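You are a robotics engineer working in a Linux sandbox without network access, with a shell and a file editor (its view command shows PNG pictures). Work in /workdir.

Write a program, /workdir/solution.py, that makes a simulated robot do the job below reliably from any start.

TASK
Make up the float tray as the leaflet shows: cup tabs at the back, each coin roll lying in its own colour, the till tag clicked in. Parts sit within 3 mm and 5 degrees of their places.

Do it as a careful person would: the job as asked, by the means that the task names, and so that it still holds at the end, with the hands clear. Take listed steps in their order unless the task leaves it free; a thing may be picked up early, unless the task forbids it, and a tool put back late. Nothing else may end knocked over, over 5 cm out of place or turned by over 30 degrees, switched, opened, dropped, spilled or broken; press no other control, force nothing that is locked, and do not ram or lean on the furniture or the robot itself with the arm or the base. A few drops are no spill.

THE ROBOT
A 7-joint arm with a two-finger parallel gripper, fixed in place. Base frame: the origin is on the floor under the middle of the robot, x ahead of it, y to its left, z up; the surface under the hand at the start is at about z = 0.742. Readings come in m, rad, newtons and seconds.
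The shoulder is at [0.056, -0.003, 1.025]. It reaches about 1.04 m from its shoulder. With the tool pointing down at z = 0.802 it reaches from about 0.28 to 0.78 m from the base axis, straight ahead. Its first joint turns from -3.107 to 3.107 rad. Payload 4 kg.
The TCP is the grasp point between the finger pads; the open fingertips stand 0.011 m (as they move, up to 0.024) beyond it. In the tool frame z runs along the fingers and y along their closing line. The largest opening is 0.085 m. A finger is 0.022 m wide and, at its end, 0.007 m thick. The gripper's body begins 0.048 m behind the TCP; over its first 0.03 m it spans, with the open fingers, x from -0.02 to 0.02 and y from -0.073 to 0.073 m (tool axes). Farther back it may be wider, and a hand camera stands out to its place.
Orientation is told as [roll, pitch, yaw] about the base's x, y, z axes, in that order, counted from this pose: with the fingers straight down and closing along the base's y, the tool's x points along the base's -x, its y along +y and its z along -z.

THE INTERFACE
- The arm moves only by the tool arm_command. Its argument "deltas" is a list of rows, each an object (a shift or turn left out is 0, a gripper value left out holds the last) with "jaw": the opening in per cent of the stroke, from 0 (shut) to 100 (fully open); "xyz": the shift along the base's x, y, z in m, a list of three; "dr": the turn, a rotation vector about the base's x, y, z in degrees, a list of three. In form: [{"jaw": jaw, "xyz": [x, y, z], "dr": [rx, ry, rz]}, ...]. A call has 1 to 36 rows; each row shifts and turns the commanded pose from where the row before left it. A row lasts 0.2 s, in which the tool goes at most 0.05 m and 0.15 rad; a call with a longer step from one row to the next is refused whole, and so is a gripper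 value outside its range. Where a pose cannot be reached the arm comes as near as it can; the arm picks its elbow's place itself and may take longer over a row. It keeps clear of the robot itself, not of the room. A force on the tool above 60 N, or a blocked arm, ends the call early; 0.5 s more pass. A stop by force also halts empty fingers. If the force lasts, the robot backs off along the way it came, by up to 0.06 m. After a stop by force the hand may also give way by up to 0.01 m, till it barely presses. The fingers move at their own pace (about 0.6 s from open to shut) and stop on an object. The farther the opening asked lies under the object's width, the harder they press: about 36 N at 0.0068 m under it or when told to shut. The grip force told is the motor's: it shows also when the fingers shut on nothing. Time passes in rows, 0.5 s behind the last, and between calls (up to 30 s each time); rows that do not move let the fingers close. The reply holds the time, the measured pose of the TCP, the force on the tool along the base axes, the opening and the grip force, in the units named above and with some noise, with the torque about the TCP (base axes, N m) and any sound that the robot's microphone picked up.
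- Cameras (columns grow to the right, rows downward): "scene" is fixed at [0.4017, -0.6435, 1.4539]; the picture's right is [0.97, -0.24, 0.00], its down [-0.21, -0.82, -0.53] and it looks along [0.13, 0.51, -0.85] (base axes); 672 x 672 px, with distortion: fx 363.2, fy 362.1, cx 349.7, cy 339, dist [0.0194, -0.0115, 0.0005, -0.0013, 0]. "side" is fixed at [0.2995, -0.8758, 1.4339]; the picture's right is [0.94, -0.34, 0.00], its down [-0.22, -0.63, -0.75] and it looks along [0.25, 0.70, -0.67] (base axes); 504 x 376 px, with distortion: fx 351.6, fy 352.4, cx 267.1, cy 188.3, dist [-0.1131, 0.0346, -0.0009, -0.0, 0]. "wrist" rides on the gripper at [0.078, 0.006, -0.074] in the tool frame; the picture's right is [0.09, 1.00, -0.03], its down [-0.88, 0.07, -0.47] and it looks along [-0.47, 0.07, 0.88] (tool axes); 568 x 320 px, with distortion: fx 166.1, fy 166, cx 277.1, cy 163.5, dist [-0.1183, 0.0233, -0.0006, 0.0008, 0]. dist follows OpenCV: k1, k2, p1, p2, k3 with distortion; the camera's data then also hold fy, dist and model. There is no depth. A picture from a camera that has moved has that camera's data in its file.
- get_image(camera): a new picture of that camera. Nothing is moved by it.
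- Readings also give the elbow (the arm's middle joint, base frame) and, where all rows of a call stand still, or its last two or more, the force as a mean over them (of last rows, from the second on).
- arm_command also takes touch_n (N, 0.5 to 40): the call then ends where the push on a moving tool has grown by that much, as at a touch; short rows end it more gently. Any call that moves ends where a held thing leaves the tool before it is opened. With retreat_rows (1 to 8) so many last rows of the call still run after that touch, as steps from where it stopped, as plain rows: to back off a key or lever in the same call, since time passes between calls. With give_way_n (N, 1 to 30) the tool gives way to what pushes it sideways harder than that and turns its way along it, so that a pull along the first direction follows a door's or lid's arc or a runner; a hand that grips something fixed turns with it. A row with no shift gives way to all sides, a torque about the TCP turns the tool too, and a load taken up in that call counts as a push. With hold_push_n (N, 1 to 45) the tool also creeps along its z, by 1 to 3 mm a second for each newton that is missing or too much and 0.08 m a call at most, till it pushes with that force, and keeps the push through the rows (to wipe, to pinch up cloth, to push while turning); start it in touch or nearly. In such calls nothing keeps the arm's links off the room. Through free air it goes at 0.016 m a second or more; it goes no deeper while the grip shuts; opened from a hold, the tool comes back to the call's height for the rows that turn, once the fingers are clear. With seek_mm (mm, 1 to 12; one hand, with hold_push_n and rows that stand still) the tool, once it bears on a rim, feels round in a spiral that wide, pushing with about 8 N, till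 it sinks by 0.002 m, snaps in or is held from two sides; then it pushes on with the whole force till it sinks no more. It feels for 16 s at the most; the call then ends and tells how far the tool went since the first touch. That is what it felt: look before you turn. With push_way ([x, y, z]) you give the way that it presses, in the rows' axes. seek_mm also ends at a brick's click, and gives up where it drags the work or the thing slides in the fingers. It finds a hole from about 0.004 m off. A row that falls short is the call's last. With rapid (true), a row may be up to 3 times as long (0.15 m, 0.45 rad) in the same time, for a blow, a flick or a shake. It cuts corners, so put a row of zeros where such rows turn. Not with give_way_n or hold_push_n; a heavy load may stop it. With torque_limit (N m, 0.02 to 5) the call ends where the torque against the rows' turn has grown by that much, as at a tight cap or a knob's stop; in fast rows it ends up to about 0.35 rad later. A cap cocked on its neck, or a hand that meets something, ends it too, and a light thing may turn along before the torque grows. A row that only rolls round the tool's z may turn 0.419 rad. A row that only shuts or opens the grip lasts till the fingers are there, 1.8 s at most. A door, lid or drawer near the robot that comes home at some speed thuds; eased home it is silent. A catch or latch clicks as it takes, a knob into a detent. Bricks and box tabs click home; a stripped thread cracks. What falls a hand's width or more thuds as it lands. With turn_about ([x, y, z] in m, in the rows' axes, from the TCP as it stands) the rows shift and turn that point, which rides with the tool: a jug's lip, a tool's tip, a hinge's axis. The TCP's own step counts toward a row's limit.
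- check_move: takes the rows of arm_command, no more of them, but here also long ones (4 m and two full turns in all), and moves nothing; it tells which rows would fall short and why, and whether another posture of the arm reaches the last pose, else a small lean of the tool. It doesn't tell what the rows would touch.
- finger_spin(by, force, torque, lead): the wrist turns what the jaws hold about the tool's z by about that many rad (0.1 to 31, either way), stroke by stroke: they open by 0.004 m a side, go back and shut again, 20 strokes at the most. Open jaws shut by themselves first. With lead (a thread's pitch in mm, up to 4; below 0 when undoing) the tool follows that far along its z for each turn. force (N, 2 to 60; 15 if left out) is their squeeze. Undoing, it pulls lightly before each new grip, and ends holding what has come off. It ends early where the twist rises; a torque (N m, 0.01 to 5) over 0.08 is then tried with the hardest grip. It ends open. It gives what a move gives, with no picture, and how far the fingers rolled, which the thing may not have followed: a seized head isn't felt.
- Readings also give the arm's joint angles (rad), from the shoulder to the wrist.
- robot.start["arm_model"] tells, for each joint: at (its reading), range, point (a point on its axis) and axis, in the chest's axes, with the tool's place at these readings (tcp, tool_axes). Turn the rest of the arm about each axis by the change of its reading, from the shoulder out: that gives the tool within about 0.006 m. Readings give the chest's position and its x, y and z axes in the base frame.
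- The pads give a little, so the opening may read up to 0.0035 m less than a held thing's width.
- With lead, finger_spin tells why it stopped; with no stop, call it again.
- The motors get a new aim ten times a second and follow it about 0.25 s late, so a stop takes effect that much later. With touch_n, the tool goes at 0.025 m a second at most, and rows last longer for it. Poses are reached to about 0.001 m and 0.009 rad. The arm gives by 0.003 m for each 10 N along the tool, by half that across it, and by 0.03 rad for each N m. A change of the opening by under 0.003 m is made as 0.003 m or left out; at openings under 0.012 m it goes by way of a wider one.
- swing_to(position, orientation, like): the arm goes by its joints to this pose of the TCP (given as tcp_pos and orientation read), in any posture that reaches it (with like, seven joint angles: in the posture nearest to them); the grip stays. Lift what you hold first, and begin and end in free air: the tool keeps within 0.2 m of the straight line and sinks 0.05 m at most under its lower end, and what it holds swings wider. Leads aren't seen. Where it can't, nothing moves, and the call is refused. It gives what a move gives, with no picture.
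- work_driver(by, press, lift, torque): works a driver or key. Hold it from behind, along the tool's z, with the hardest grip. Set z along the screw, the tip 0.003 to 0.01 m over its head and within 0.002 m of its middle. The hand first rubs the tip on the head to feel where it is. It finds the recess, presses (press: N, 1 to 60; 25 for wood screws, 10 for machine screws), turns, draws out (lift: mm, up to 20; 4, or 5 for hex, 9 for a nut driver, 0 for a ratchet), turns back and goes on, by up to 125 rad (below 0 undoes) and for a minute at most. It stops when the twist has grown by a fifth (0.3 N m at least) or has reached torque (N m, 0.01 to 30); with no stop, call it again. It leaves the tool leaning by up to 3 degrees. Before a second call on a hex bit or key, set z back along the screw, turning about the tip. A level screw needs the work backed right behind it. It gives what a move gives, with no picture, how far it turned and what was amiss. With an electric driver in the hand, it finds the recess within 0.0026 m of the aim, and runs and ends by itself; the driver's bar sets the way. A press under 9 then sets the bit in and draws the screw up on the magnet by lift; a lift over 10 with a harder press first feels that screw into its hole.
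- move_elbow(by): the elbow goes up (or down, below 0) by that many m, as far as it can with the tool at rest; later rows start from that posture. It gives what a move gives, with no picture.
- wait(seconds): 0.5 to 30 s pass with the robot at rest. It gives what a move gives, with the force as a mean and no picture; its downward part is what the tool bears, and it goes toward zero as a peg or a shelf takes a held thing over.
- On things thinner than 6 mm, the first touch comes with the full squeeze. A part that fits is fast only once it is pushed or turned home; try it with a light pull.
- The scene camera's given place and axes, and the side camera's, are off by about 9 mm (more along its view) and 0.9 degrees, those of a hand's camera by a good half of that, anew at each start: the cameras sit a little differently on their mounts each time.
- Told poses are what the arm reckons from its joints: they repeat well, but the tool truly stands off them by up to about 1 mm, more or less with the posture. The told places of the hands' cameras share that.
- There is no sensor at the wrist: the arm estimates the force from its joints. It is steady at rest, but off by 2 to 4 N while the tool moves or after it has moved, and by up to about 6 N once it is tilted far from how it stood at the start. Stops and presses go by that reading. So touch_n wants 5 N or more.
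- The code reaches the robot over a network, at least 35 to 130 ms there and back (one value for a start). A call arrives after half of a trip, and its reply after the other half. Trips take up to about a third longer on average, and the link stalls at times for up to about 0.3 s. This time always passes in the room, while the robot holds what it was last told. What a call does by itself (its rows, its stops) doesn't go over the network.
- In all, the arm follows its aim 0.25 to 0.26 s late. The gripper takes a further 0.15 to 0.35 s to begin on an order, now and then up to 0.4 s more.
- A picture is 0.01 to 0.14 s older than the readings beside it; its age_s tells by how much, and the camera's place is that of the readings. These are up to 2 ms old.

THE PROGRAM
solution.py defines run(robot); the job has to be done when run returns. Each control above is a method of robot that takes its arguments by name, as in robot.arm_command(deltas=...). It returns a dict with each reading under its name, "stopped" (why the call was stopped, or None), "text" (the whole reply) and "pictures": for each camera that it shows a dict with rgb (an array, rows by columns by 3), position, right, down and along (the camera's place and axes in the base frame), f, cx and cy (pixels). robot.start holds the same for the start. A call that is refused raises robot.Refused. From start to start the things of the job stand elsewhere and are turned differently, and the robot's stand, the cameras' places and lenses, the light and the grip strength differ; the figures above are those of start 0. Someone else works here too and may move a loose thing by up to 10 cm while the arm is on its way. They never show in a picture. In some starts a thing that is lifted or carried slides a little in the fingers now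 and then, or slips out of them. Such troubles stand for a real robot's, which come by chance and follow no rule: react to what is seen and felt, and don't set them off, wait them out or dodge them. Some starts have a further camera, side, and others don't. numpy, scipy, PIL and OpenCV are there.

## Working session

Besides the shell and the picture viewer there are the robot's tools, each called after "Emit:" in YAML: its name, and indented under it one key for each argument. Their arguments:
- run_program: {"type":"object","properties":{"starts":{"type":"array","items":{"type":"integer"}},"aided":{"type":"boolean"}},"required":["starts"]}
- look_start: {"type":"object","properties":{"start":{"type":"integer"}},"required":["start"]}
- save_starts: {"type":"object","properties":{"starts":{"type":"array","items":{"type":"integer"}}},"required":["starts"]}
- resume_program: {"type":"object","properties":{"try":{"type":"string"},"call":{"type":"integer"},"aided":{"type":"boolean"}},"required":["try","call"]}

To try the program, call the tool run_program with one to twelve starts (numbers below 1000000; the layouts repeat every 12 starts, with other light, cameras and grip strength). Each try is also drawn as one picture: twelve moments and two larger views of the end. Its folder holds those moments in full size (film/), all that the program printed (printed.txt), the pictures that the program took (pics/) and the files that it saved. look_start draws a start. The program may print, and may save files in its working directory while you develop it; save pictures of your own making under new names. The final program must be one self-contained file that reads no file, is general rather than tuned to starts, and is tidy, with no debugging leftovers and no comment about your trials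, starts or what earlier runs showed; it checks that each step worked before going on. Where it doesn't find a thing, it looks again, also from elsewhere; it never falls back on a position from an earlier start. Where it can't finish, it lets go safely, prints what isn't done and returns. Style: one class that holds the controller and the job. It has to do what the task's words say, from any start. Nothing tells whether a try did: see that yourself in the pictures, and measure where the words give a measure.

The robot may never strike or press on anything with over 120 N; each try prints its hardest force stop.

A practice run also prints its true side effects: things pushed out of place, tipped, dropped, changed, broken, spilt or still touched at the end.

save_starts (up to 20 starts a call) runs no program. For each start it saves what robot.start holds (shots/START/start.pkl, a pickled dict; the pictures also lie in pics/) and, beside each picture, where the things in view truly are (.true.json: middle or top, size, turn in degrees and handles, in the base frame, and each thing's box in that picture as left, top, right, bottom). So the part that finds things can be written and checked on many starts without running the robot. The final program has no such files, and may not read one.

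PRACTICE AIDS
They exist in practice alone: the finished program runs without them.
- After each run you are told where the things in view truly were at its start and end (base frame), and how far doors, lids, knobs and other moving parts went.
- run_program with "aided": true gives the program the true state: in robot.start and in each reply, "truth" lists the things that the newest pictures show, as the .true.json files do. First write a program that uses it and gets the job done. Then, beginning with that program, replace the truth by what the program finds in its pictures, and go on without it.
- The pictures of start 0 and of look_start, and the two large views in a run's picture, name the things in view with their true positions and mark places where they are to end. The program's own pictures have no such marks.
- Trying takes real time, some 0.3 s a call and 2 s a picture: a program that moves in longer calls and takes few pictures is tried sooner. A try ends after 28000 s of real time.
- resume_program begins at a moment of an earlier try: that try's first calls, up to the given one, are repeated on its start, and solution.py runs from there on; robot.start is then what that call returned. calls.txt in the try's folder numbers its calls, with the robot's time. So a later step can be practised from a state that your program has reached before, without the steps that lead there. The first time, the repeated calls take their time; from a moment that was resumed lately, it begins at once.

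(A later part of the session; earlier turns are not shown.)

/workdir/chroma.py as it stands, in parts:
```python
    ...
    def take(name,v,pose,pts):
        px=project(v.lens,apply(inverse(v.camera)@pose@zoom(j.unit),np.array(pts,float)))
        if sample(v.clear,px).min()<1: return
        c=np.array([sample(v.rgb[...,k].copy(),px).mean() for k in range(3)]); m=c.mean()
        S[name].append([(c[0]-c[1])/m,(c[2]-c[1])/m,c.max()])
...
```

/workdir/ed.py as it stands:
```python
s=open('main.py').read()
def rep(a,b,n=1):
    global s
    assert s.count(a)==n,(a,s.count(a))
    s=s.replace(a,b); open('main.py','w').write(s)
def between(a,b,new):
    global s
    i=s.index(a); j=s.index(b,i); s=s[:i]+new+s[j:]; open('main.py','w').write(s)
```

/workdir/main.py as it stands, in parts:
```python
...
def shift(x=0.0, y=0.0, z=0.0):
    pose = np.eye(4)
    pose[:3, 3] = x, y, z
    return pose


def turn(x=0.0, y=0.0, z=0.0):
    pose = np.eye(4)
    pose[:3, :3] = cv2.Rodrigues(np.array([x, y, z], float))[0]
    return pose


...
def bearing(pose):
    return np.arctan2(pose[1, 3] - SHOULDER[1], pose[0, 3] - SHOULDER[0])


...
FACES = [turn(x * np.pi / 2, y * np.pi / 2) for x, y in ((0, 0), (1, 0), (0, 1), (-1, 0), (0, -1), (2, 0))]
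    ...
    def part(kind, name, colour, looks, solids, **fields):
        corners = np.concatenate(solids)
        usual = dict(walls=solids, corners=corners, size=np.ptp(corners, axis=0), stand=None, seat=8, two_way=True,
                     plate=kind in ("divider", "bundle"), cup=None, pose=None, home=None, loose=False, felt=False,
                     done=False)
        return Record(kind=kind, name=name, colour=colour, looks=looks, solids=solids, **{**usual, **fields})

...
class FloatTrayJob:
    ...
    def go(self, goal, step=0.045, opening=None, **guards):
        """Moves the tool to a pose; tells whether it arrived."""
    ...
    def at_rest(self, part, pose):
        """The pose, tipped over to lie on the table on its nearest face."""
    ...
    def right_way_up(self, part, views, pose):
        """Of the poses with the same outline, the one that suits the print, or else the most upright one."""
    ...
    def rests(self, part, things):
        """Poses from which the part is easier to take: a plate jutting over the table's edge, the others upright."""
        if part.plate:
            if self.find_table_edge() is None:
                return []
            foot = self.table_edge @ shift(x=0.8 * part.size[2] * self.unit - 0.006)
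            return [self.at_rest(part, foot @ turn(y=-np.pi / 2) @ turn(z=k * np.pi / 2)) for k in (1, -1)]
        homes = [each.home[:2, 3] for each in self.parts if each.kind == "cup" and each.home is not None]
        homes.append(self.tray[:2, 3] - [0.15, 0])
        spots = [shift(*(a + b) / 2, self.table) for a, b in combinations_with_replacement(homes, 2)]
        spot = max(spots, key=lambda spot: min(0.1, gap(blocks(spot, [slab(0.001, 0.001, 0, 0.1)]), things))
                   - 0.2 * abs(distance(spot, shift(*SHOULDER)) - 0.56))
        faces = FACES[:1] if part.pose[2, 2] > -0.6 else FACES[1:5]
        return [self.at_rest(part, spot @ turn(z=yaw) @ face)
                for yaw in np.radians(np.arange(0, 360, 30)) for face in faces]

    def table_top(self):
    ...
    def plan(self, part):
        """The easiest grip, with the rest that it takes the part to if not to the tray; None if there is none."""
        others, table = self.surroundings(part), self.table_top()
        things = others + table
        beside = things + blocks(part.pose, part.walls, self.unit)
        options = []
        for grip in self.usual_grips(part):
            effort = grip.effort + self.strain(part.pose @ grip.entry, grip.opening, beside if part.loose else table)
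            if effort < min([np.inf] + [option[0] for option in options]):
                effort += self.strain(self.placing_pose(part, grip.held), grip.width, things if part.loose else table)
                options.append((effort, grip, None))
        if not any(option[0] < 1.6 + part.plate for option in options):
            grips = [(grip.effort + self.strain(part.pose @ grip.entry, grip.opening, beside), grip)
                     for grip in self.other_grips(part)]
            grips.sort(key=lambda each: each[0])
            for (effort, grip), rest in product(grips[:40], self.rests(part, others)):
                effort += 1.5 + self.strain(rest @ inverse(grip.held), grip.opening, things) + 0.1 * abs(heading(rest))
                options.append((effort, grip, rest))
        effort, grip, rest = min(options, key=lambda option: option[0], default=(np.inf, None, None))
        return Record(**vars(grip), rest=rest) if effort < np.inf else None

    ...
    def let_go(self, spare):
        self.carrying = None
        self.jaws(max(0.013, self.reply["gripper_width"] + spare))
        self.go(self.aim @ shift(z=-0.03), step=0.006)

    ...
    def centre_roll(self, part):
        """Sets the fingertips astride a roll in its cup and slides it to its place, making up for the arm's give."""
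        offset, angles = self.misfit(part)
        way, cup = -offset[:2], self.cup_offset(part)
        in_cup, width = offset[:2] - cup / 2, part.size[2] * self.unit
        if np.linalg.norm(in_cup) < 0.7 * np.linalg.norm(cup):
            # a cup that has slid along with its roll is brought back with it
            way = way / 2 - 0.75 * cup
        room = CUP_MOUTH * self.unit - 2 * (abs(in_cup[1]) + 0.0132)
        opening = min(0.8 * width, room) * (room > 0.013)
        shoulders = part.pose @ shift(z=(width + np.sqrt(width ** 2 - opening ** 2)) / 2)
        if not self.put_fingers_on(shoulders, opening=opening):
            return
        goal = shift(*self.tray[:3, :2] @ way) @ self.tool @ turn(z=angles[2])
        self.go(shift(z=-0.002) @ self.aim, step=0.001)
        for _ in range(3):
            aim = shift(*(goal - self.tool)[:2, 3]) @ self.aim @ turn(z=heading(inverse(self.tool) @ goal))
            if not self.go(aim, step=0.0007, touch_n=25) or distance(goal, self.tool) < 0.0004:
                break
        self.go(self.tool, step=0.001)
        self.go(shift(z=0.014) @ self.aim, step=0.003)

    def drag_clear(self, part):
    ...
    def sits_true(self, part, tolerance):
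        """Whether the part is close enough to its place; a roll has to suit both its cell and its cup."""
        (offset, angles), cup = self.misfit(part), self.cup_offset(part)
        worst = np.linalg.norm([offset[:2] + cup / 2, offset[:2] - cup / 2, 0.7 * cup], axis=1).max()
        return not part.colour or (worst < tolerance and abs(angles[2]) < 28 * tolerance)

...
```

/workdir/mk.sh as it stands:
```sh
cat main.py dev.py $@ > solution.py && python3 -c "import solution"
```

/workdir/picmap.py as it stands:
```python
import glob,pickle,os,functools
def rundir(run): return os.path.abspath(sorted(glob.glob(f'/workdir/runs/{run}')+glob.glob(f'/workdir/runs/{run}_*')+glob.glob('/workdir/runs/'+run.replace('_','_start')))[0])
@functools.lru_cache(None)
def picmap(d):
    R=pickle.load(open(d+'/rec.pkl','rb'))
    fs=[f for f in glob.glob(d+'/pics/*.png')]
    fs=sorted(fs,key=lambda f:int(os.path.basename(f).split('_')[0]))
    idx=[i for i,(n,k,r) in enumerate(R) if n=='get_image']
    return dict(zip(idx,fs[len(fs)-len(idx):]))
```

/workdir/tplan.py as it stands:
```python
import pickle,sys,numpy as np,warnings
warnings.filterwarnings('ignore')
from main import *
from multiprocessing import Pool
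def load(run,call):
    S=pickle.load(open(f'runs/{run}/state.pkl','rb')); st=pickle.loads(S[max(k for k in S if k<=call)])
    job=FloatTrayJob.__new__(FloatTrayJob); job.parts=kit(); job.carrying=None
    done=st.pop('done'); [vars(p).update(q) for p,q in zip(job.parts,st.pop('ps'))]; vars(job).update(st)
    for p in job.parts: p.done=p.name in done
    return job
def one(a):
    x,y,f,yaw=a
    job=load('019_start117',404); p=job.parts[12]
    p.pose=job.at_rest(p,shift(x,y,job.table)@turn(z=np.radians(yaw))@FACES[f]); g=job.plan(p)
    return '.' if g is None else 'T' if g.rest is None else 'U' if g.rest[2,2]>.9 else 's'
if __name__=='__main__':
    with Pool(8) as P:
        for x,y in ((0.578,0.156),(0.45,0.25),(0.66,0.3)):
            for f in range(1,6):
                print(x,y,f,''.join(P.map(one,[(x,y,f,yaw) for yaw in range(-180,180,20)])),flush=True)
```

```bash
cd /workdir && cp main.py main_v4.py && python3 - <<'E'
from ed import *
rep('''        """Poses from which the part is easier to take: a plate jutting over the table's edge, the others upright."""
''','''        """Poses from which the part is easier to take.

        A plate juts over the table's edge; the others stand upright, or else lie with their top towards the robot.
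        """
''')
rep('''        faces = FACES[:1] if part.pose[2, 2] > -0.6 else FACES[1:5]
        return [self.at_rest(part, spot @ turn(z=yaw) @ face)
                for yaw in np.radians(np.arange(0, 360, 30)) for face in faces]
''','''        ways = (turn(z=yaw) @ face for yaw in np.radians(np.arange(0, 360, 30)) for face in FACES[:5])
        return [self.at_rest(part, spot @ turn(z=bearing(spot)) @ way) for way in ways if way[2, 2] - way[0, 2] > 0.4]
''')
rep('''                options.append((effort, grip, rest))
        effort, grip, rest = min(''','''                options.append((effort + 4 * (not part.plate and rest[2, 2] < 0.5), grip, rest))
        effort, grip, rest = min(''')
rep('''        worst = np.linalg.norm([offset[:2] + cup / 2, offset[:2] - cup / 2, 0.7 * cup], axis=1).max()
''','''        worst = max(np.linalg.norm([offset[:2] + cup / 2, offset[:2] - cup / 2, cup], axis=1) - [0, 0, 0.0005])
''')
E
cat > tplan2.py <<'E'
from tplan import *
def one(a):
    k,x,y,f,yaw=a
    job=load('019_start117',404 if k==12 else 9999); p=job.parts[k]; p.done=False; p.loose=True
    p.pose=job.at_rest(p,shift(x,y,job.table)@turn(z=np.radians(yaw))@FACES[f])
    if p.kind=='roll': p.pose=job.right_way_up(p,[],p.pose)
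    for n in range(5):
        g=job.plan(p)
        if g is None: return '.' if n==0 else '!'
        if g.rest is None: return str(n)
        p.pose=g.rest
    return 'L'
if __name__=='__main__':
    with Pool(2) as P:
        for k,fs in ((12,range(6)),(18,(0,2)),(19,(0,1,2,5))):
          for x,y in ((0.578,0.156),(0.40,0.25),(0.68,0.3),(0.36,-0.2)):
            print(k,x,y,' '.join(''.join(P.map(one,[(k,x,y,f,yaw) for yaw in range(-180,180,30)])) for f in fs),flush=True)
E
time python3 tplan2.py
```

```text
12 0.578 0.156 000000000000 000100111110 111112221111 111111100010 221111111112 222222222222
12 0.4 0.25 000000000000 000111000000 122111111111 000011000011 111111122111 2.2222222222
12 0.68 0.3 000000010000 100000011111 111122222211 011111110000 222211111122 2222.2222222
12 0.36 -0.2 000000000000 011100001100 211111211122 011111011100 211122211112 .2222.2222..
18 0.578 0.156 000000000000 111112221111
18 0.4 0.25 000000000000 1LL111111111
18 0.68 0.3 000000000000 1111L2222L11
18 0.36 -0.2 000000000000 L111122L11LL
19 0.578 0.156 000000000000 111111122221 111122221111 222222222222
19 0.4 0.25 000000000000 111122111111 122111111111 222222222222
19 0.68 0.3 000000000000 211111122222 111122222211 222222222222
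19 0.36 -0.2 000000000000 122211112221 211122221122 2...222...22
real	3m24.572s
user	5m24.390s
sys	0m57.168s
```

```bash
cd /workdir; python3 wg.py 018 2>&1 | grep -E "^\(" ; grep -E "^ *(48[0-9]|49[01]|54[0-9]) " runs/019_start113/log.txt | grep -E "\* " | sed -E 's/ +/ /g' | cut -c1-150; python3 mo.py 2 1.6 019_113:479,491,539,552
```

```text
(2, 0.7) 35 gain [0.96, 0.7, 0.79] err mean [-0.3  0.1 -0.2] sd [0.5 1.1 0.8] cup mv mean [0.1 0.  0. ] sd [0.7 0.7 0.4]
(2, 0.8) 35 gain [0.93, 0.65, 0.79] err mean [-0.2 -0.2  0.1] sd [0.7 1.3 0.7] cup mv mean [-0.  -0.1  0. ] sd [0.5 0.5 0.4]
(6, 0.7) 29 gain [0.94, 0.66, 0.87] err mean [-0.2 -0.2 -0.1] sd [0.6 1.3 0.6] cup mv mean [-0.1 -0.2  0.1] sd [1.6 0.8 0.4]
(6, 0.8) 20 gain [0.87, 0.68, 0.78] err mean [-0.5 -0.  -0.4] sd [0.6 1.1 1. ] cup mv mean [-0.  -0.1  0.2] sd [0.4 0.4 0.3]
(10, 0.7) 30 gain [0.93, 0.89, 0.87] err mean [-0.4  0.5  0.1] sd [0.6 1.2 0.9] cup mv mean [ 0.4 -0.  -0.2] sd [1.2 0.8 0.4]
(10, 0.8) 28 gain [1.19, 0.92, 1.04] err mean [-0.6 -0.1  0. ] sd [0.7 0.8 0.5] cup mv mean [-0.   0.1  0. ] sd [0.7 0.8 0.5]
 481 873.0 * arm_c [15] p=[0.613, -0.0893, 0.8222] F=[0.1, -0.8, 2.0] w=0.0228 g=0.1 
 483 878.7 * arm_c [5] p=[0.6133, -0.0889, 0.8025] F=[-1.5, -0.1, 6.3] w=0.0228 g=0.6 
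 485 881.6 * arm_c [25] p=[0.6138, -0.0884, 0.8023] F=[0.5, -2.8, 9.1] w=0.0232 g=1.5 
 486 883.1 * arm_c [25] p=[0.6135, -0.0874, 0.8021] F=[1.7, -4.5, 8.3] w=0.0232 g=2.5 
 487 884.0 * arm_c [] p=[0.6133, -0.087, 0.802] F=[1.5, -4.0, 8.2] w=0.0232 g=2.5 !! mean force: [1.63, -4.36, 8.14]
 541 976.3 * arm_c [15] p=[0.6114, -0.0873, 0.8217] F=[-0.4, 0.4, 0.7] w=0.0236 g=0.1 
 543 982.2 * arm_c [5] p=[0.6117, -0.0872, 0.8019] F=[-0.2, 0.8, 3.1] w=0.0236 g=0.4 !! stopped in row 17: the force on the tool changed by as much as
 545 984.9 * arm_c [25] p=[0.6122, -0.0871, 0.8016] F=[-2.8, -0.3, 6.9] w=0.024 g=1.1 
 546 986.3 * arm_c [25] p=[0.613, -0.0865, 0.8014] F=[-2.7, -1.4, 6.8] w=0.024 g=0.8 
 547 987.4 * arm_c [25] p=[0.6136, -0.0859, 0.8015] F=[-1.8, -2.3, 6.9] w=0.024 g=1.9 
 548 988.2 * arm_c [] p=[0.6139, -0.0855, 0.8015] F=[-1.4, -1.9, 6.6] w=0.024 g=1.4 !! mean force: [-1.61, -2.06, 6.58]
```

View /workdir/v/m.png

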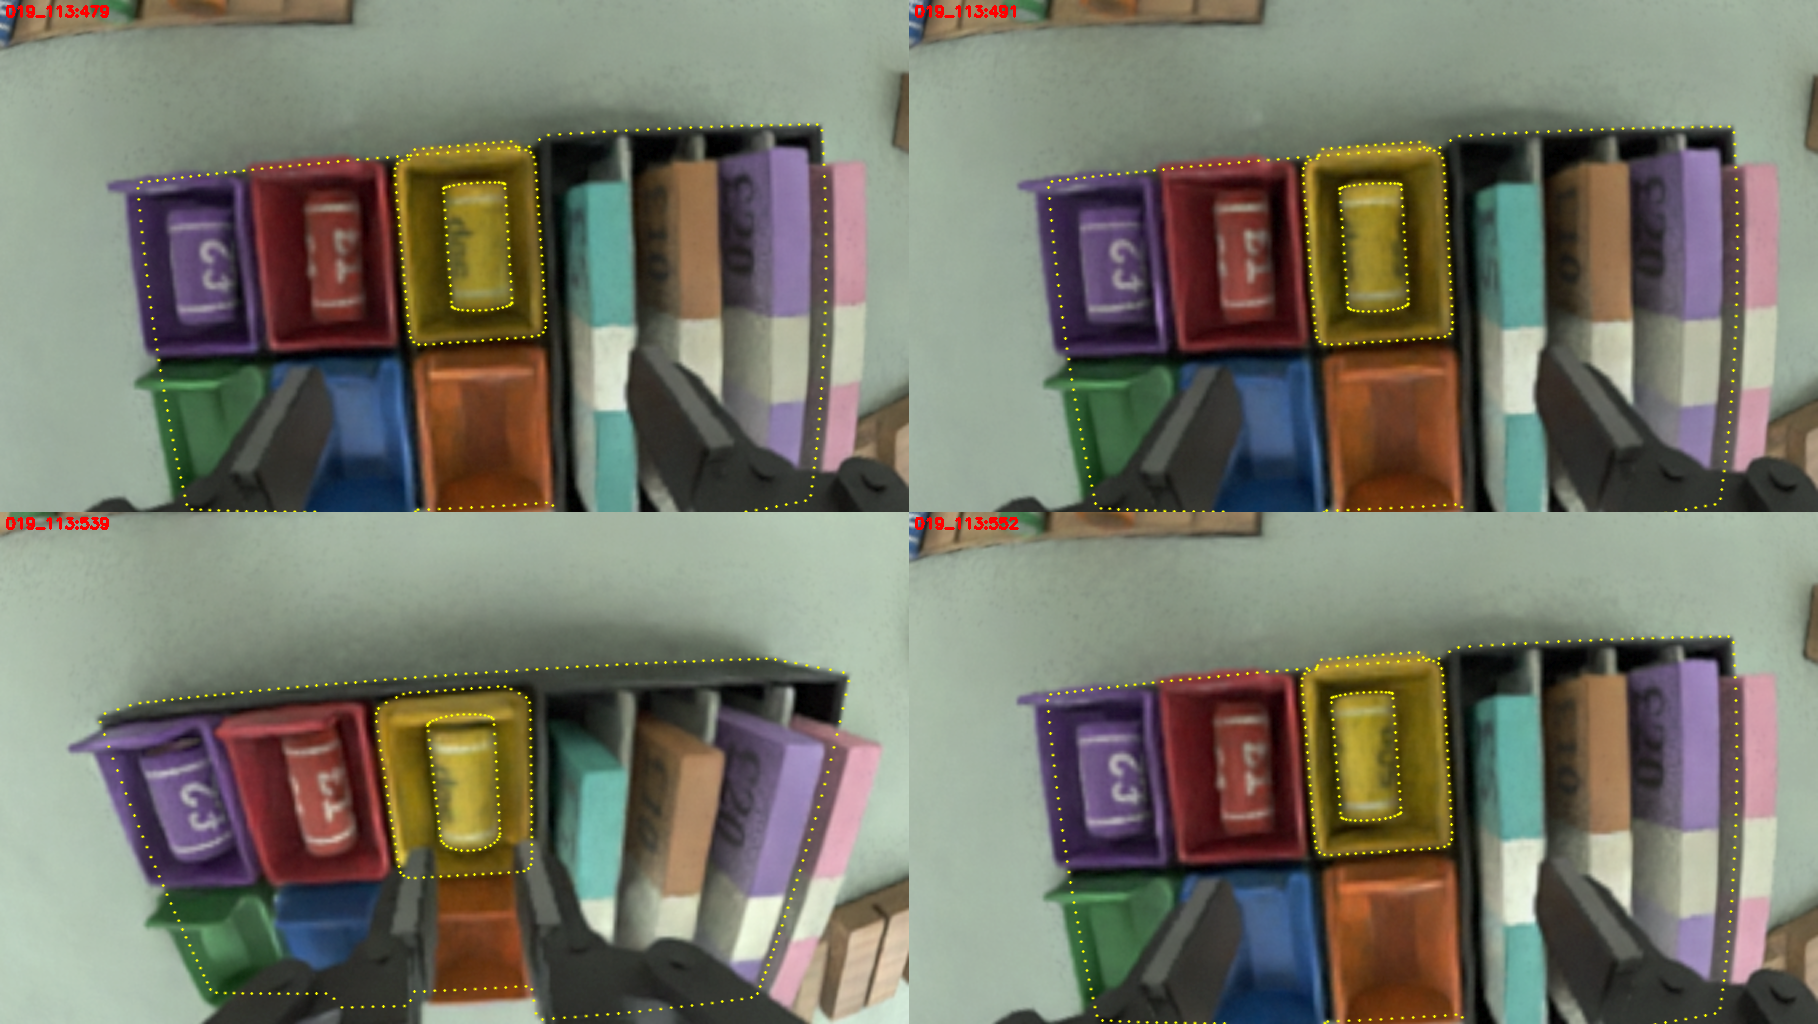

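```bash
cd /workdir && python3 - <<'E'
from ed import *
rep("opening = min(0.8 * width, room)","opening = min(0.75 * width, room)")
rep('''        self.go(self.tool, step=0.001)
        self.go(shift(z=0.014) @ self.aim, step=0.003)
''','''        self.go(self.tool, step=0.001)
        self.let_go(0.0025)
''')
E
cat ex3.py cfg.py
```

```text
def _inject(job):
    rb = job.robot; plain = rb.__getattr__('arm_command'); job.slip_in = None
    def arm_command(**kw):
        rows = kw['deltas']
        if job.slip_in is not None and job.carrying is not None and 'xyz' in rows[0] and 'hold_push_n' not in kw:
            if job.slip_in < len(rows):
                k = job.slip_in; job.slip_in = None
                rows = [dict(r) for r in rows[:k + 3]]; rows[k]['jaw'] = min(100, max(0.0135, job.reply['gripper_width'] + 0.007) / 0.00085)
                _log('INJECT SLIP ' + job.carrying.name); plain(**{**kw, 'deltas': rows}); plain(deltas=[{'xyz': [0, 0, 0.015]}] * 2)
                r = plain(deltas=[{'jaw': 0}]); r['stopped'] = 'left the tool'; return r
            job.slip_in -= len(rows)
        return plain(**kw)
    rb.__dict__['arm_command'] = arm_command
def _experiment(job):
    _inject(job)
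    rng = np.random.default_rng(int(job.lens.f[0] * 1000) + _SEED)
    chosen = {}
    for kind, n in _KINDS.items():
        group = [p for p in job.parts if p.kind == kind]
        for i in rng.choice(len(group), int(n) + (rng.random() < n % 1), replace=False): chosen[group[i].name] = int(rng.integers(*_ROWS))
    _log('CHOSEN %s' % chosen)
    place = job.place
    def placing(part):
        job.slip_in = chosen.pop(part.name, None)
        try: return place(part)
        finally: job.slip_in = None
    job.place = placing
    FloatTrayJob.run(job)
_SEED=2; _KINDS=dict(divider=0.6,bundle=0.6,cup=1,roll=1,tag=0.6); _ROWS=(7,20); _CAP=1100
```

```bash
cd /workdir && echo "_SEED=5; _KINDS=dict(cup=2,roll=0.7,tag=0.5); _ROWS=(5,18); _CAP=1250" > cfg.py && sh mk.sh ex3.py cfg.py
```

```text
(no output)
```

Emit:
run_program:
  starts: [113,117,123,124,126,127,128,130,131,132]
  aided: true

```text
start 113: the program ran to its end; ended at 1168 s after 666 calls; force stops 0; side effects: none; picture: runs/020_start113/film.png
truly, at the start (base frame, m): float tray middle [0.559, -0.082, 0.771], turned -89.0 degrees; two pound coin cup middle [0.637, 0.135, 0.773], turned -93.0 degrees; two pound coin roll middle [0.783, 0.149, 0.77], turned 83.0 degrees; one pound coin cup middle [0.481, 0.179, 0.773], turned -78.0 degrees; one pound coin roll middle [0.753, -0.008, 0.767], turned -98.0 degrees; fifty pence coin cup middle [0.486, 0.373, 0.773], turned 51.0 degrees; fifty pence coin roll middle [0.795, 0.253, 0.769], turned 83.0 degrees; twenty pence coin cup middle [0.709, 0.322, 0.773], turned 55.0 degrees; twenty pence coin roll middle [0.777, 0.098, 0.766], turned 83.0 degrees; ten pence coin cup middle [0.662, 0.222, 0.773], turned -91.0 degrees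; ten pence coin roll middle [0.789, 0.201, 0.768], turned -99.0 degrees; two pence coin cup middle [0.543, 0.265, 0.773], turned -120.0 degrees; two pence coin roll middle [0.77, 0.044, 0.769], turned 83.0 degrees; five pound note bundle middle [0.48, -0.476, 0.79], turned 14.0 degrees; ten pound note bundle middle [0.443, -0.329, 0.792], turned 14.0 degrees; twenty pound note bundle middle [0.498, -0.549, 0.794], turned 14.0 degrees
truly, at the end (base frame, m): float tray middle [0.559, -0.082, 0.771], turned -89.0 degrees; two pound coin cup middle [0.61, 0.048, 0.779], turned -90.0 degrees; two pound coin roll middle [0.611, 0.048, 0.772], turned 92.0 degrees; one pound coin cup middle [0.611, -0.02, 0.779], turned -89.0 degrees; one pound coin roll middle [0.609, -0.02, 0.769], turned -90.0 degrees; fifty pence coin cup middle [0.612, -0.086, 0.779], turned -89.0 degrees; fifty pence coin roll middle [0.612, -0.086, 0.771], turned 91.0 degrees; twenty pence coin cup middle [0.522, 0.047, 0.779], turned -89.0 degrees; twenty pence coin roll middle [0.521, 0.046, 0.768], turned 90.0 degrees; ten pence coin cup middle [0.521, -0.022, 0.779], turned -89.0 degrees; ten pence coin roll middle [0.522, -0.021, 0.769], turned -89.0 degrees; two pence coin cup middle [0.524, -0.088, 0.779], turned -89.0 degrees; two pence coin roll middle [0.523, -0.087, 0.77], turned 91.0 degrees; five pound note bundle middle [0.567, -0.136, 0.787], turned 0.0 degrees; ten pound note bundle middle [0.568, -0.166, 0.789], turned 1.0 degrees; twenty pound note bundle middle [0.568, -0.197, 0.791], turned 1.0 degrees
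The float tray is made up.

start 117: the program ran to its end; ended at 1301 s after 768 calls; force stops 0; side effects: none; picture: runs/020_start117/film.png
truly, at the start (base frame, m): float tray middle [0.562, -0.128, 0.759], turned -104.0 degrees; two pound coin cup middle [0.544, 0.197, 0.762], turned -87.0 degrees; two pound coin roll middle [0.771, 0.138, 0.759], turned 88.0 degrees; one pound coin cup middle [0.444, 0.134, 0.762], turned -91.0 degrees; one pound coin roll middle [0.77, 0.09, 0.755], turned -92.0 degrees; fifty pence coin cup middle [0.679, 0.185, 0.762], turned -111.0 degrees; fifty pence coin roll middle [0.777, 0.326, 0.758], turned -92.0 degrees; twenty pence coin cup middle [0.655, 0.29, 0.762], turned 106.0 degrees; twenty pence coin roll middle [0.773, 0.185, 0.754], turned 88.0 degrees; ten pence coin cup middle [0.508, 0.327, 0.762], turned -64.0 degrees; ten pence coin roll middle [0.775, 0.279, 0.756], turned -92.0 degrees; two pence coin cup middle [0.638, 0.113, 0.762], turned 77.0 degrees; two pence coin roll middle [0.773, 0.232, 0.757], turned 88.0 degrees; five pound note bundle middle [0.435, -0.481, 0.778], turned -8.0 degrees; ten pound note bundle middle [0.456, -0.336, 0.78], turned -8.0 degrees; twenty pound note bundle middle [0.424, -0.554, 0.783], turned -8.0 degrees
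truly, at the end (base frame, m): float tray middle [0.562, -0.128, 0.759], turned -104.0 degrees; two pound coin cup middle [0.641, -0.019, 0.767], turned -104.0 degrees; two pound coin roll middle [0.641, -0.019, 0.76], turned 77.0 degrees; one pound coin cup middle [0.626, -0.081, 0.767], turned -104.0 degrees; one pound coin roll middle [0.625, -0.081, 0.757], turned -104.0 degrees; fifty pence coin cup middle [0.61, -0.144, 0.767], turned -104.0 degrees; fifty pence coin roll middle [0.61, -0.144, 0.759], turned -104.0 degrees; twenty pence coin cup middle [0.558, 0.001, 0.767], turned -104.0 degrees; twenty pence coin roll middle [0.558, 0.002, 0.756], turned 76.0 degrees; ten pence coin cup middle [0.543, -0.061, 0.767], turned -104.0 degrees; ten pence coin roll middle [0.542, -0.061, 0.758], turned -105.0 degrees; two pence coin cup middle [0.527, -0.125, 0.767], turned -104.0 degrees; two pence coin roll middle [0.526, -0.124, 0.759], turned 76.0 degrees; five pound note bundle middle [0.557, -0.181, 0.775], turned -14.0 degrees; ten pound note bundle middle [0.551, -0.21, 0.777], turned -14.0 degrees; twenty pound note bundle middle [0.544, -0.24, 0.779], turned -14.0 degrees
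The float tray is made up.

start 123: the program ran to its end; ended at 1490 s after 879 calls; force stops 0; side effects: none; picture: runs/020_start123/film.png
truly, at the start (base frame, m): float tray middle [0.566, 0.005, 0.774], turned -86.0 degrees; two pound coin cup middle [0.68, 0.433, 0.776], turned 65.0 degrees; two pound coin roll middle [0.714, 0.243, 0.774], turned -83.0 degrees; one pound coin cup middle [0.45, 0.307, 0.776], turned 104.0 degrees; one pound coin roll middle [0.73, 0.104, 0.77], turned -83.0 degrees; fifty pence coin cup middle [0.587, 0.313, 0.776], turned 77.0 degrees; fifty pence coin roll middle [0.703, 0.336, 0.773], turned -83.0 degrees; twenty pence coin cup middle [0.394, 0.396, 0.776], turned -111.0 degrees; twenty pence coin roll middle [0.719, 0.197, 0.769], turned -84.0 degrees; ten pence coin cup middle [0.613, 0.221, 0.776], turned -85.0 degrees; ten pence coin roll middle [0.708, 0.29, 0.771], turned -83.0 degrees; two pence coin cup middle [0.485, 0.226, 0.776], turned 107.0 degrees; two pence coin roll middle [0.724, 0.15, 0.772], turned -83.0 degrees; five pound note bundle middle [0.474, -0.365, 0.793], turned 0.0 degrees; ten pound note bundle middle [0.474, -0.215, 0.795], turned 0.0 degrees; twenty pound note bundle middle [0.474, -0.44, 0.797], turned 0.0 degrees
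truly, at the end (base frame, m): float tray middle [0.566, 0.005, 0.774], turned -86.0 degrees; two pound coin cup middle [0.609, 0.135, 0.782], turned -86.0 degrees; two pound coin roll middle [0.608, 0.136, 0.774], turned -86.0 degrees; one pound coin cup middle [0.614, 0.068, 0.782], turned -86.0 degrees; one pound coin roll middle [0.612, 0.069, 0.772], turned -86.0 degrees; fifty pence coin cup middle [0.618, 0.003, 0.782], turned -86.0 degrees; fifty pence coin roll middle [0.618, 0.002, 0.773], turned -86.0 degrees; twenty pence coin cup middle [0.52, 0.13, 0.782], turned -85.0 degrees; twenty pence coin roll middle [0.52, 0.129, 0.771], turned -87.0 degrees; ten pence coin cup middle [0.526, 0.063, 0.782], turned -86.0 degrees; ten pence coin roll middle [0.525, 0.064, 0.772], turned -86.0 degrees; two pence coin cup middle [0.531, -0.003, 0.782], turned -86.0 degrees; two pence coin roll middle [0.531, -0.003, 0.773], turned -86.0 degrees; five pound note bundle middle [0.579, -0.048, 0.79], turned 4.0 degrees; ten pound note bundle middle [0.58, -0.077, 0.792], turned 5.0 degrees; twenty pound note bundle middle [0.582, -0.109, 0.794], turned 4.0 degrees
The float tray is made up.

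start 124: the program ran to its end; ended at 1173 s after 710 calls; force stops 0; side effects: none; picture: runs/020_start124/film.png
truly, at the start (base frame, m): float tray middle [0.54, -0.043, 0.77], turned -72.0 degrees; two pound coin cup middle [0.502, 0.314, 0.772], turned -102.0 degrees; two pound coin roll middle [0.715, 0.257, 0.771], turned 93.0 degrees; one pound coin cup middle [0.6, 0.379, 0.772], turned -88.0 degrees; one pound coin roll middle [0.725, 0.114, 0.768], turned -87.0 degrees; fifty pence coin cup middle [0.475, 0.193, 0.772], turned -84.0 degrees; fifty pence coin roll middle [0.72, 0.161, 0.77], turned 93.0 degrees; twenty pence coin cup middle [0.609, 0.186, 0.772], turned -101.0 degrees; twenty pence coin roll middle [0.717, 0.208, 0.767], turned 93.0 degrees; ten pence coin cup middle [0.497, 0.403, 0.772], turned -122.0 degrees; ten pence coin roll middle [0.714, 0.305, 0.768], turned -87.0 degrees; two pence coin cup middle [0.632, 0.289, 0.772], turned -89.0 degrees; two pence coin roll middle [0.71, 0.353, 0.769], turned 93.0 degrees; five pound note bundle middle [0.559, -0.417, 0.788], turned 7.0 degrees; ten pound note bundle middle [0.543, -0.279, 0.79], turned 7.0 degrees; twenty pound note bundle middle [0.568, -0.486, 0.792], turned 7.0 degrees
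truly, at the end (base frame, m): float tray middle [0.54, -0.043, 0.77], turned -72.0 degrees; two pound coin cup middle [0.551, 0.085, 0.777], turned -72.0 degrees; two pound coin roll middle [0.551, 0.084, 0.77], turned 108.0 degrees; one pound coin cup middle [0.568, 0.027, 0.777], turned -72.0 degrees; one pound coin roll middle [0.568, 0.026, 0.768], turned -73.0 degrees; fifty pence coin cup middle [0.586, -0.032, 0.777], turned -73.0 degrees; fifty pence coin roll middle [0.587, -0.033, 0.77], turned 107.0 degrees; twenty pence coin cup middle [0.472, 0.06, 0.777], turned -73.0 degrees; twenty pence coin roll middle [0.472, 0.059, 0.767], turned 108.0 degrees; ten pence coin cup middle [0.491, 0.001, 0.777], turned -72.0 degrees; ten pence coin roll middle [0.49, 0.0, 0.768], turned -72.0 degrees; two pence coin cup middle [0.51, -0.058, 0.777], turned -72.0 degrees; two pence coin roll middle [0.51, -0.058, 0.769], turned 108.0 degrees; five pound note bundle middle [0.561, -0.087, 0.785], turned 18.0 degrees; ten pound note bundle middle [0.571, -0.114, 0.787], turned 18.0 degrees; twenty pound note bundle middle [0.58, -0.142, 0.789], turned 18.0 degrees
The float tray is made up.

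start 126: the program ran to its end; ended at 1343 s after 791 calls; force stops 0; side effects: none; picture: runs/020_start126/film.png
truly, at the start (base frame, m): float tray middle [0.549, -0.011, 0.773], turned -81.0 degrees; two pound coin cup middle [0.587, 0.39, 0.776], turned -71.0 degrees; two pound coin roll middle [0.716, 0.337, 0.772], turned 81.0 degrees; one pound coin cup middle [0.579, 0.217, 0.776], turned -78.0 degrees; one pound coin roll middle [0.702, 0.186, 0.769], turned -97.0 degrees; fifty pence coin cup middle [0.35, 0.349, 0.776], turned 144.0 degrees; fifty pence coin roll middle [0.742, 0.436, 0.772], turned 81.0 degrees; twenty pence coin cup middle [0.483, 0.308, 0.776], turned -92.0 degrees; twenty pence coin roll middle [0.708, 0.289, 0.768], turned 81.0 degrees; ten pence coin cup middle [0.614, 0.31, 0.776], turned 98.0 degrees; ten pence coin roll middle [0.726, 0.387, 0.77], turned -98.0 degrees; two pence coin cup middle [0.464, 0.208, 0.776], turned -76.0 degrees; two pence coin roll middle [0.7, 0.237, 0.771], turned 81.0 degrees; five pound note bundle middle [0.521, -0.379, 0.793], turned -13.0 degrees; ten pound note bundle middle [0.554, -0.232, 0.795], turned -13.0 degrees; twenty pound note bundle middle [0.504, -0.453, 0.797], turned -13.0 degrees
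truly, at the end (base frame, m): float tray middle [0.549, -0.011, 0.773], turned -81.0 degrees; two pound coin cup middle [0.581, 0.122, 0.781], turned -81.0 degrees; two pound coin roll middle [0.581, 0.123, 0.774], turned 99.0 degrees; one pound coin cup middle [0.591, 0.058, 0.781], turned -82.0 degrees; one pound coin roll middle [0.591, 0.057, 0.771], turned -81.0 degrees; fifty pence coin cup middle [0.601, -0.008, 0.781], turned -81.0 degrees; fifty pence coin roll middle [0.601, -0.008, 0.773], turned 100.0 degrees; twenty pence coin cup middle [0.494, 0.11, 0.781], turned -81.0 degrees; twenty pence coin roll middle [0.494, 0.11, 0.77], turned 99.0 degrees; ten pence coin cup middle [0.504, 0.043, 0.781], turned -81.0 degrees; ten pence coin roll middle [0.504, 0.044, 0.772], turned -83.0 degrees; two pence coin cup middle [0.515, -0.022, 0.781], turned -81.0 degrees; two pence coin roll middle [0.514, -0.021, 0.772], turned 99.0 degrees; five pound note bundle middle [0.565, -0.063, 0.789], turned 9.0 degrees; ten pound note bundle middle [0.57, -0.092, 0.792], turned 9.0 degrees; twenty pound note bundle middle [0.574, -0.123, 0.794], turned 9.0 degrees
The float tray is made up.

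start 127: the program ran to its end; ended at 1340 s after 779 calls; force stops 0; side effects: none; picture: runs/020_start127/film.png
truly, at the start (base frame, m): float tray middle [0.542, -0.054, 0.758], turned -98.0 degrees; two pound coin cup middle [0.661, 0.369, 0.76], turned 75.0 degrees; two pound coin roll middle [0.758, 0.32, 0.756], turned -92.0 degrees; one pound coin cup middle [0.532, 0.395, 0.76], turned -89.0 degrees; one pound coin roll middle [0.746, 0.084, 0.754], turned -91.0 degrees; fifty pence coin cup middle [0.591, 0.146, 0.76], turned 87.0 degrees; fifty pence coin roll middle [0.751, 0.132, 0.756], turned -92.0 degrees; twenty pence coin cup middle [0.625, 0.242, 0.76], turned 70.0 degrees; twenty pence coin roll middle [0.752, 0.178, 0.753], turned 88.0 degrees; ten pence coin cup middle [0.524, 0.3, 0.76], turned 82.0 degrees; ten pence coin roll middle [0.748, 0.273, 0.754], turned -91.0 degrees; two pence coin cup middle [0.42, 0.2, 0.76], turned -114.0 degrees; two pence coin roll middle [0.754, 0.225, 0.755], turned -92.0 degrees; five pound note bundle middle [0.525, -0.396, 0.776], turned -20.0 degrees; ten pound note bundle middle [0.574, -0.263, 0.778], turned -20.0 degrees; twenty pound note bundle middle [0.501, -0.463, 0.78], turned -20.0 degrees
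truly, at the end (base frame, m): float tray middle [0.542, -0.054, 0.758], turned -98.0 degrees; two pound coin cup middle [0.608, 0.057, 0.765], turned -98.0 degrees; two pound coin roll middle [0.607, 0.058, 0.758], turned -99.0 degrees; one pound coin cup middle [0.597, -0.004, 0.765], turned -99.0 degrees; one pound coin roll middle [0.597, -0.003, 0.756], turned -98.0 degrees; fifty pence coin cup middle [0.589, -0.066, 0.765], turned -98.0 degrees; fifty pence coin roll middle [0.589, -0.066, 0.757], turned -99.0 degrees; twenty pence coin cup middle [0.526, 0.07, 0.765], turned -98.0 degrees; twenty pence coin roll middle [0.526, 0.07, 0.755], turned 81.0 degrees; ten pence coin cup middle [0.517, 0.007, 0.765], turned -99.0 degrees; ten pence coin roll middle [0.517, 0.008, 0.756], turned -98.0 degrees; two pence coin cup middle [0.507, -0.054, 0.765], turned -98.0 degrees; two pence coin roll middle [0.507, -0.053, 0.757], turned -100.0 degrees; five pound note bundle middle [0.544, -0.104, 0.773], turned -8.0 degrees; ten pound note bundle middle [0.539, -0.134, 0.775], turned -8.0 degrees; twenty pound note bundle middle [0.534, -0.162, 0.777], turned -8.0 degrees
The float tray is made up.

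start 128: the program ran to its end; ended at 1740 s after 1035 calls; force stops 0; side effects: none; picture: runs/020_start128/film.png
truly, at the start (base frame, m): float tray middle [0.579, -0.014, 0.761], turned -88.0 degrees; two pound coin cup middle [0.372, 0.089, 0.763], turned -109.0 degrees; two pound coin roll middle [0.714, 0.377, 0.761], turned 90.0 degrees; one pound coin cup middle [0.39, 0.351, 0.763], turned -52.0 degrees; one pound coin roll middle [0.714, 0.267, 0.758], turned -90.0 degrees; fifty pence coin cup middle [0.574, 0.197, 0.763], turned 117.0 degrees; fifty pence coin roll middle [0.713, 0.43, 0.76], turned -90.0 degrees; twenty pence coin cup middle [0.367, 0.191, 0.763], turned -68.0 degrees; twenty pence coin roll middle [0.714, 0.322, 0.757], turned 90.0 degrees; ten pence coin cup middle [0.613, 0.304, 0.763], turned 97.0 degrees; ten pence coin roll middle [0.713, 0.484, 0.759], turned -90.0 degrees; two pence coin cup middle [0.602, 0.443, 0.763], turned -85.0 degrees; two pence coin roll middle [0.714, 0.213, 0.759], turned -90.0 degrees; five pound note bundle middle [0.455, -0.35, 0.777], turned -1.0 degrees; ten pound note bundle middle [0.457, -0.22, 0.779], turned -1.0 degrees; twenty pound note bundle middle [0.454, -0.415, 0.781], turned -1.0 degrees
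truly, at the end (base frame, m): float tray middle [0.578, -0.015, 0.761], turned -88.0 degrees; two pound coin cup middle [0.62, 0.095, 0.768], turned -89.0 degrees; two pound coin roll middle [0.619, 0.097, 0.761], turned 92.0 degrees; one pound coin cup middle [0.623, 0.039, 0.768], turned -89.0 degrees; one pound coin roll middle [0.621, 0.039, 0.759], turned -89.0 degrees; fifty pence coin cup middle [0.622, -0.017, 0.768], turned -88.0 degrees; fifty pence coin roll middle [0.623, -0.017, 0.761], turned -89.0 degrees; twenty pence coin cup middle [0.544, 0.095, 0.768], turned -89.0 degrees; twenty pence coin roll middle [0.544, 0.099, 0.758], turned -89.0 degrees; ten pence coin cup middle [0.546, 0.036, 0.768], turned -89.0 degrees; ten pence coin roll middle [0.546, 0.037, 0.759], turned -89.0 degrees; two pence coin cup middle [0.546, -0.019, 0.768], turned -88.0 degrees; two pence coin roll middle [0.545, -0.02, 0.76], turned -89.0 degrees; five pound note bundle middle [0.588, -0.062, 0.775], turned 1.0 degrees; ten pound note bundle middle [0.588, -0.088, 0.776], turned 2.0 degrees; twenty pound note bundle middle [0.589, -0.115, 0.778], turned 2.0 degrees
Not done: green roll, till tag

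start 130: the program ran to its end; ended at 1384 s after 853 calls; force stops 0; side effects: none; picture: runs/020_start130/film.png
truly, at the start (base frame, m): float tray middle [0.551, 0.022, 0.763], turned -90.0 degrees; two pound coin cup middle [0.604, 0.369, 0.766], turned -91.0 degrees; two pound coin roll middle [0.709, 0.347, 0.762], turned 96.0 degrees; one pound coin cup middle [0.467, 0.398, 0.766], turned -88.0 degrees; one pound coin roll middle [0.704, 0.399, 0.76], turned 96.0 degrees; fifty pence coin cup middle [0.584, 0.246, 0.766], turned 87.0 degrees; fifty pence coin roll middle [0.698, 0.455, 0.762], turned 96.0 degrees; twenty pence coin cup middle [0.341, 0.354, 0.766], turned -75.0 degrees; twenty pence coin roll middle [0.714, 0.291, 0.759], turned 96.0 degrees; ten pence coin cup middle [0.425, 0.221, 0.766], turned 99.0 degrees; ten pence coin roll middle [0.725, 0.184, 0.76], turned 96.0 degrees; two pence coin cup middle [0.571, 0.458, 0.766], turned -102.0 degrees; two pence coin roll middle [0.719, 0.239, 0.761], turned 96.0 degrees; five pound note bundle middle [0.515, -0.33, 0.782], turned 15.0 degrees; ten pound note bundle middle [0.477, -0.187, 0.784], turned 15.0 degrees; twenty pound note bundle middle [0.534, -0.401, 0.786], turned 15.0 degrees
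truly, at the end (base frame, m): float tray middle [0.551, 0.022, 0.763], turned -90.0 degrees; two pound coin cup middle [0.602, 0.149, 0.771], turned -90.0 degrees; two pound coin roll middle [0.603, 0.149, 0.763], turned 90.0 degrees; one pound coin cup middle [0.602, 0.083, 0.771], turned -90.0 degrees; one pound coin roll middle [0.603, 0.084, 0.761], turned 90.0 degrees; fifty pence coin cup middle [0.603, 0.017, 0.771], turned -90.0 degrees; fifty pence coin roll middle [0.603, 0.018, 0.763], turned 90.0 degrees; twenty pence coin cup middle [0.516, 0.147, 0.771], turned -88.0 degrees; twenty pence coin roll middle [0.517, 0.147, 0.76], turned 90.0 degrees; ten pence coin cup middle [0.517, 0.084, 0.771], turned -90.0 degrees; ten pence coin roll middle [0.516, 0.083, 0.761], turned 90.0 degrees; two pence coin cup middle [0.517, 0.018, 0.771], turned -90.0 degrees; two pence coin roll middle [0.518, 0.017, 0.762], turned 92.0 degrees; five pound note bundle middle [0.56, -0.029, 0.779], turned 0.0 degrees; ten pound note bundle middle [0.561, -0.06, 0.781], turned 0.0 degrees; twenty pound note bundle middle [0.561, -0.09, 0.783], turned 0.0 degrees
The float tray is made up.

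start 131: the program ran to its end; ended at 1578 s after 935 calls; force stops 0; side effects: none; picture: runs/020_start131/film.png
truly, at the start (base frame, m): float tray middle [0.533, -0.081, 0.757], turned -75.0 degrees; two pound coin cup middle [0.527, 0.162, 0.76], turned -100.0 degrees; two pound coin roll middle [0.756, 0.153, 0.758], turned 81.0 degrees; one pound coin cup middle [0.65, 0.328, 0.76], turned -116.0 degrees; one pound coin roll middle [0.735, 0.015, 0.754], turned -99.0 degrees; fifty pence coin cup middle [0.388, 0.152, 0.76], turned 91.0 degrees; fifty pence coin roll middle [0.77, 0.244, 0.757], turned -99.0 degrees; twenty pence coin cup middle [0.654, 0.236, 0.76], turned 81.0 degrees; twenty pence coin roll middle [0.749, 0.107, 0.753], turned -99.0 degrees; ten pence coin cup middle [0.525, 0.315, 0.76], turned -69.0 degrees; ten pence coin roll middle [0.763, 0.198, 0.755], turned -99.0 degrees; two pence coin cup middle [0.661, 0.142, 0.76], turned -98.0 degrees; two pence coin roll middle [0.742, 0.061, 0.756], turned -99.0 degrees; five pound note bundle middle [0.476, -0.473, 0.776], turned -6.0 degrees; ten pound note bundle middle [0.491, -0.326, 0.778], turned -6.0 degrees; twenty pound note bundle middle [0.468, -0.546, 0.78], turned -6.0 degrees
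truly, at the end (base frame, m): float tray middle [0.533, -0.081, 0.757], turned -75.0 degrees; two pound coin cup middle [0.549, 0.053, 0.765], turned -75.0 degrees; two pound coin roll middle [0.55, 0.053, 0.758], turned 105.0 degrees; one pound coin cup middle [0.566, -0.009, 0.765], turned -75.0 degrees; one pound coin roll middle [0.567, -0.009, 0.755], turned -74.0 degrees; fifty pence coin cup middle [0.584, -0.073, 0.765], turned -75.0 degrees; fifty pence coin roll middle [0.584, -0.072, 0.757], turned -75.0 degrees; twenty pence coin cup middle [0.466, 0.031, 0.765], turned -75.0 degrees; twenty pence coin roll middle [0.466, 0.03, 0.754], turned -75.0 degrees; ten pence coin cup middle [0.484, -0.033, 0.765], turned -75.0 degrees; ten pence coin roll middle [0.484, -0.033, 0.756], turned -74.0 degrees; two pence coin cup middle [0.501, -0.095, 0.765], turned -75.0 degrees; two pence coin roll middle [0.5, -0.096, 0.757], turned -74.0 degrees; five pound note bundle middle [0.554, -0.129, 0.773], turned 15.0 degrees; ten pound note bundle middle [0.563, -0.159, 0.775], turned 15.0 degrees; twenty pound note bundle middle [0.569, -0.188, 0.777], turned 15.0 degrees
The float tray is made up.

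start 132: the program ran to its end; ended at 1411 s after 834 calls; force stops 0; side effects: none; picture: runs/020_start132/film.png
truly, at the start (base frame, m): float tray middle [0.55, -0.121, 0.765], turned -111.0 degrees; two pound coin cup middle [0.704, 0.3, 0.767], turned 92.0 degrees; two pound coin roll middle [0.774, 0.026, 0.765], turned -100.0 degrees; one pound coin cup middle [0.485, 0.114, 0.767], turned -83.0 degrees; one pound coin roll middle [0.765, -0.021, 0.762], turned -100.0 degrees; fifty pence coin cup middle [0.677, 0.089, 0.767], turned 86.0 degrees; fifty pence coin roll middle [0.805, 0.215, 0.764], turned 80.0 degrees; twenty pence coin cup middle [0.691, 0.171, 0.767], turned -91.0 degrees; twenty pence coin roll middle [0.781, 0.074, 0.761], turned 80.0 degrees; ten pence coin cup middle [0.47, 0.209, 0.767], turned -71.0 degrees; ten pence coin roll middle [0.797, 0.168, 0.762], turned -100.0 degrees; two pence coin cup middle [0.531, 0.343, 0.767], turned -113.0 degrees; two pence coin roll middle [0.79, 0.12, 0.763], turned -100.0 degrees; five pound note bundle middle [0.425, -0.487, 0.783], turned -11.0 degrees; ten pound note bundle middle [0.452, -0.346, 0.785], turned -11.0 degrees; twenty pound note bundle middle [0.412, -0.557, 0.787], turned -11.0 degrees
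truly, at the end (base frame, m): float tray middle [0.55, -0.121, 0.765], turned -111.0 degrees; two pound coin cup middle [0.641, -0.026, 0.773], turned -111.0 degrees; two pound coin roll middle [0.641, -0.025, 0.765], turned -112.0 degrees; one pound coin cup middle [0.619, -0.084, 0.773], turned -111.0 degrees; one pound coin roll middle [0.619, -0.083, 0.763], turned -111.0 degrees; fifty pence coin cup middle [0.594, -0.142, 0.773], turned -112.0 degrees; fifty pence coin roll middle [0.594, -0.142, 0.765], turned 68.0 degrees; twenty pence coin cup middle [0.564, 0.006, 0.773], turned -111.0 degrees; twenty pence coin roll middle [0.563, 0.004, 0.762], turned 68.0 degrees; ten pence coin cup middle [0.54, -0.053, 0.773], turned -112.0 degrees; ten pence coin roll middle [0.54, -0.055, 0.763], turned -112.0 degrees; two pence coin cup middle [0.516, -0.111, 0.773], turned -112.0 degrees; two pence coin roll middle [0.516, -0.112, 0.764], turned -112.0 degrees; five pound note bundle middle [0.54, -0.171, 0.78], turned -22.0 degrees; ten pound note bundle middle [0.53, -0.199, 0.782], turned -21.0 degrees; twenty pound note bundle middle [0.518, -0.227, 0.784], turned -21.0 degrees
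The float tray is made up.
```

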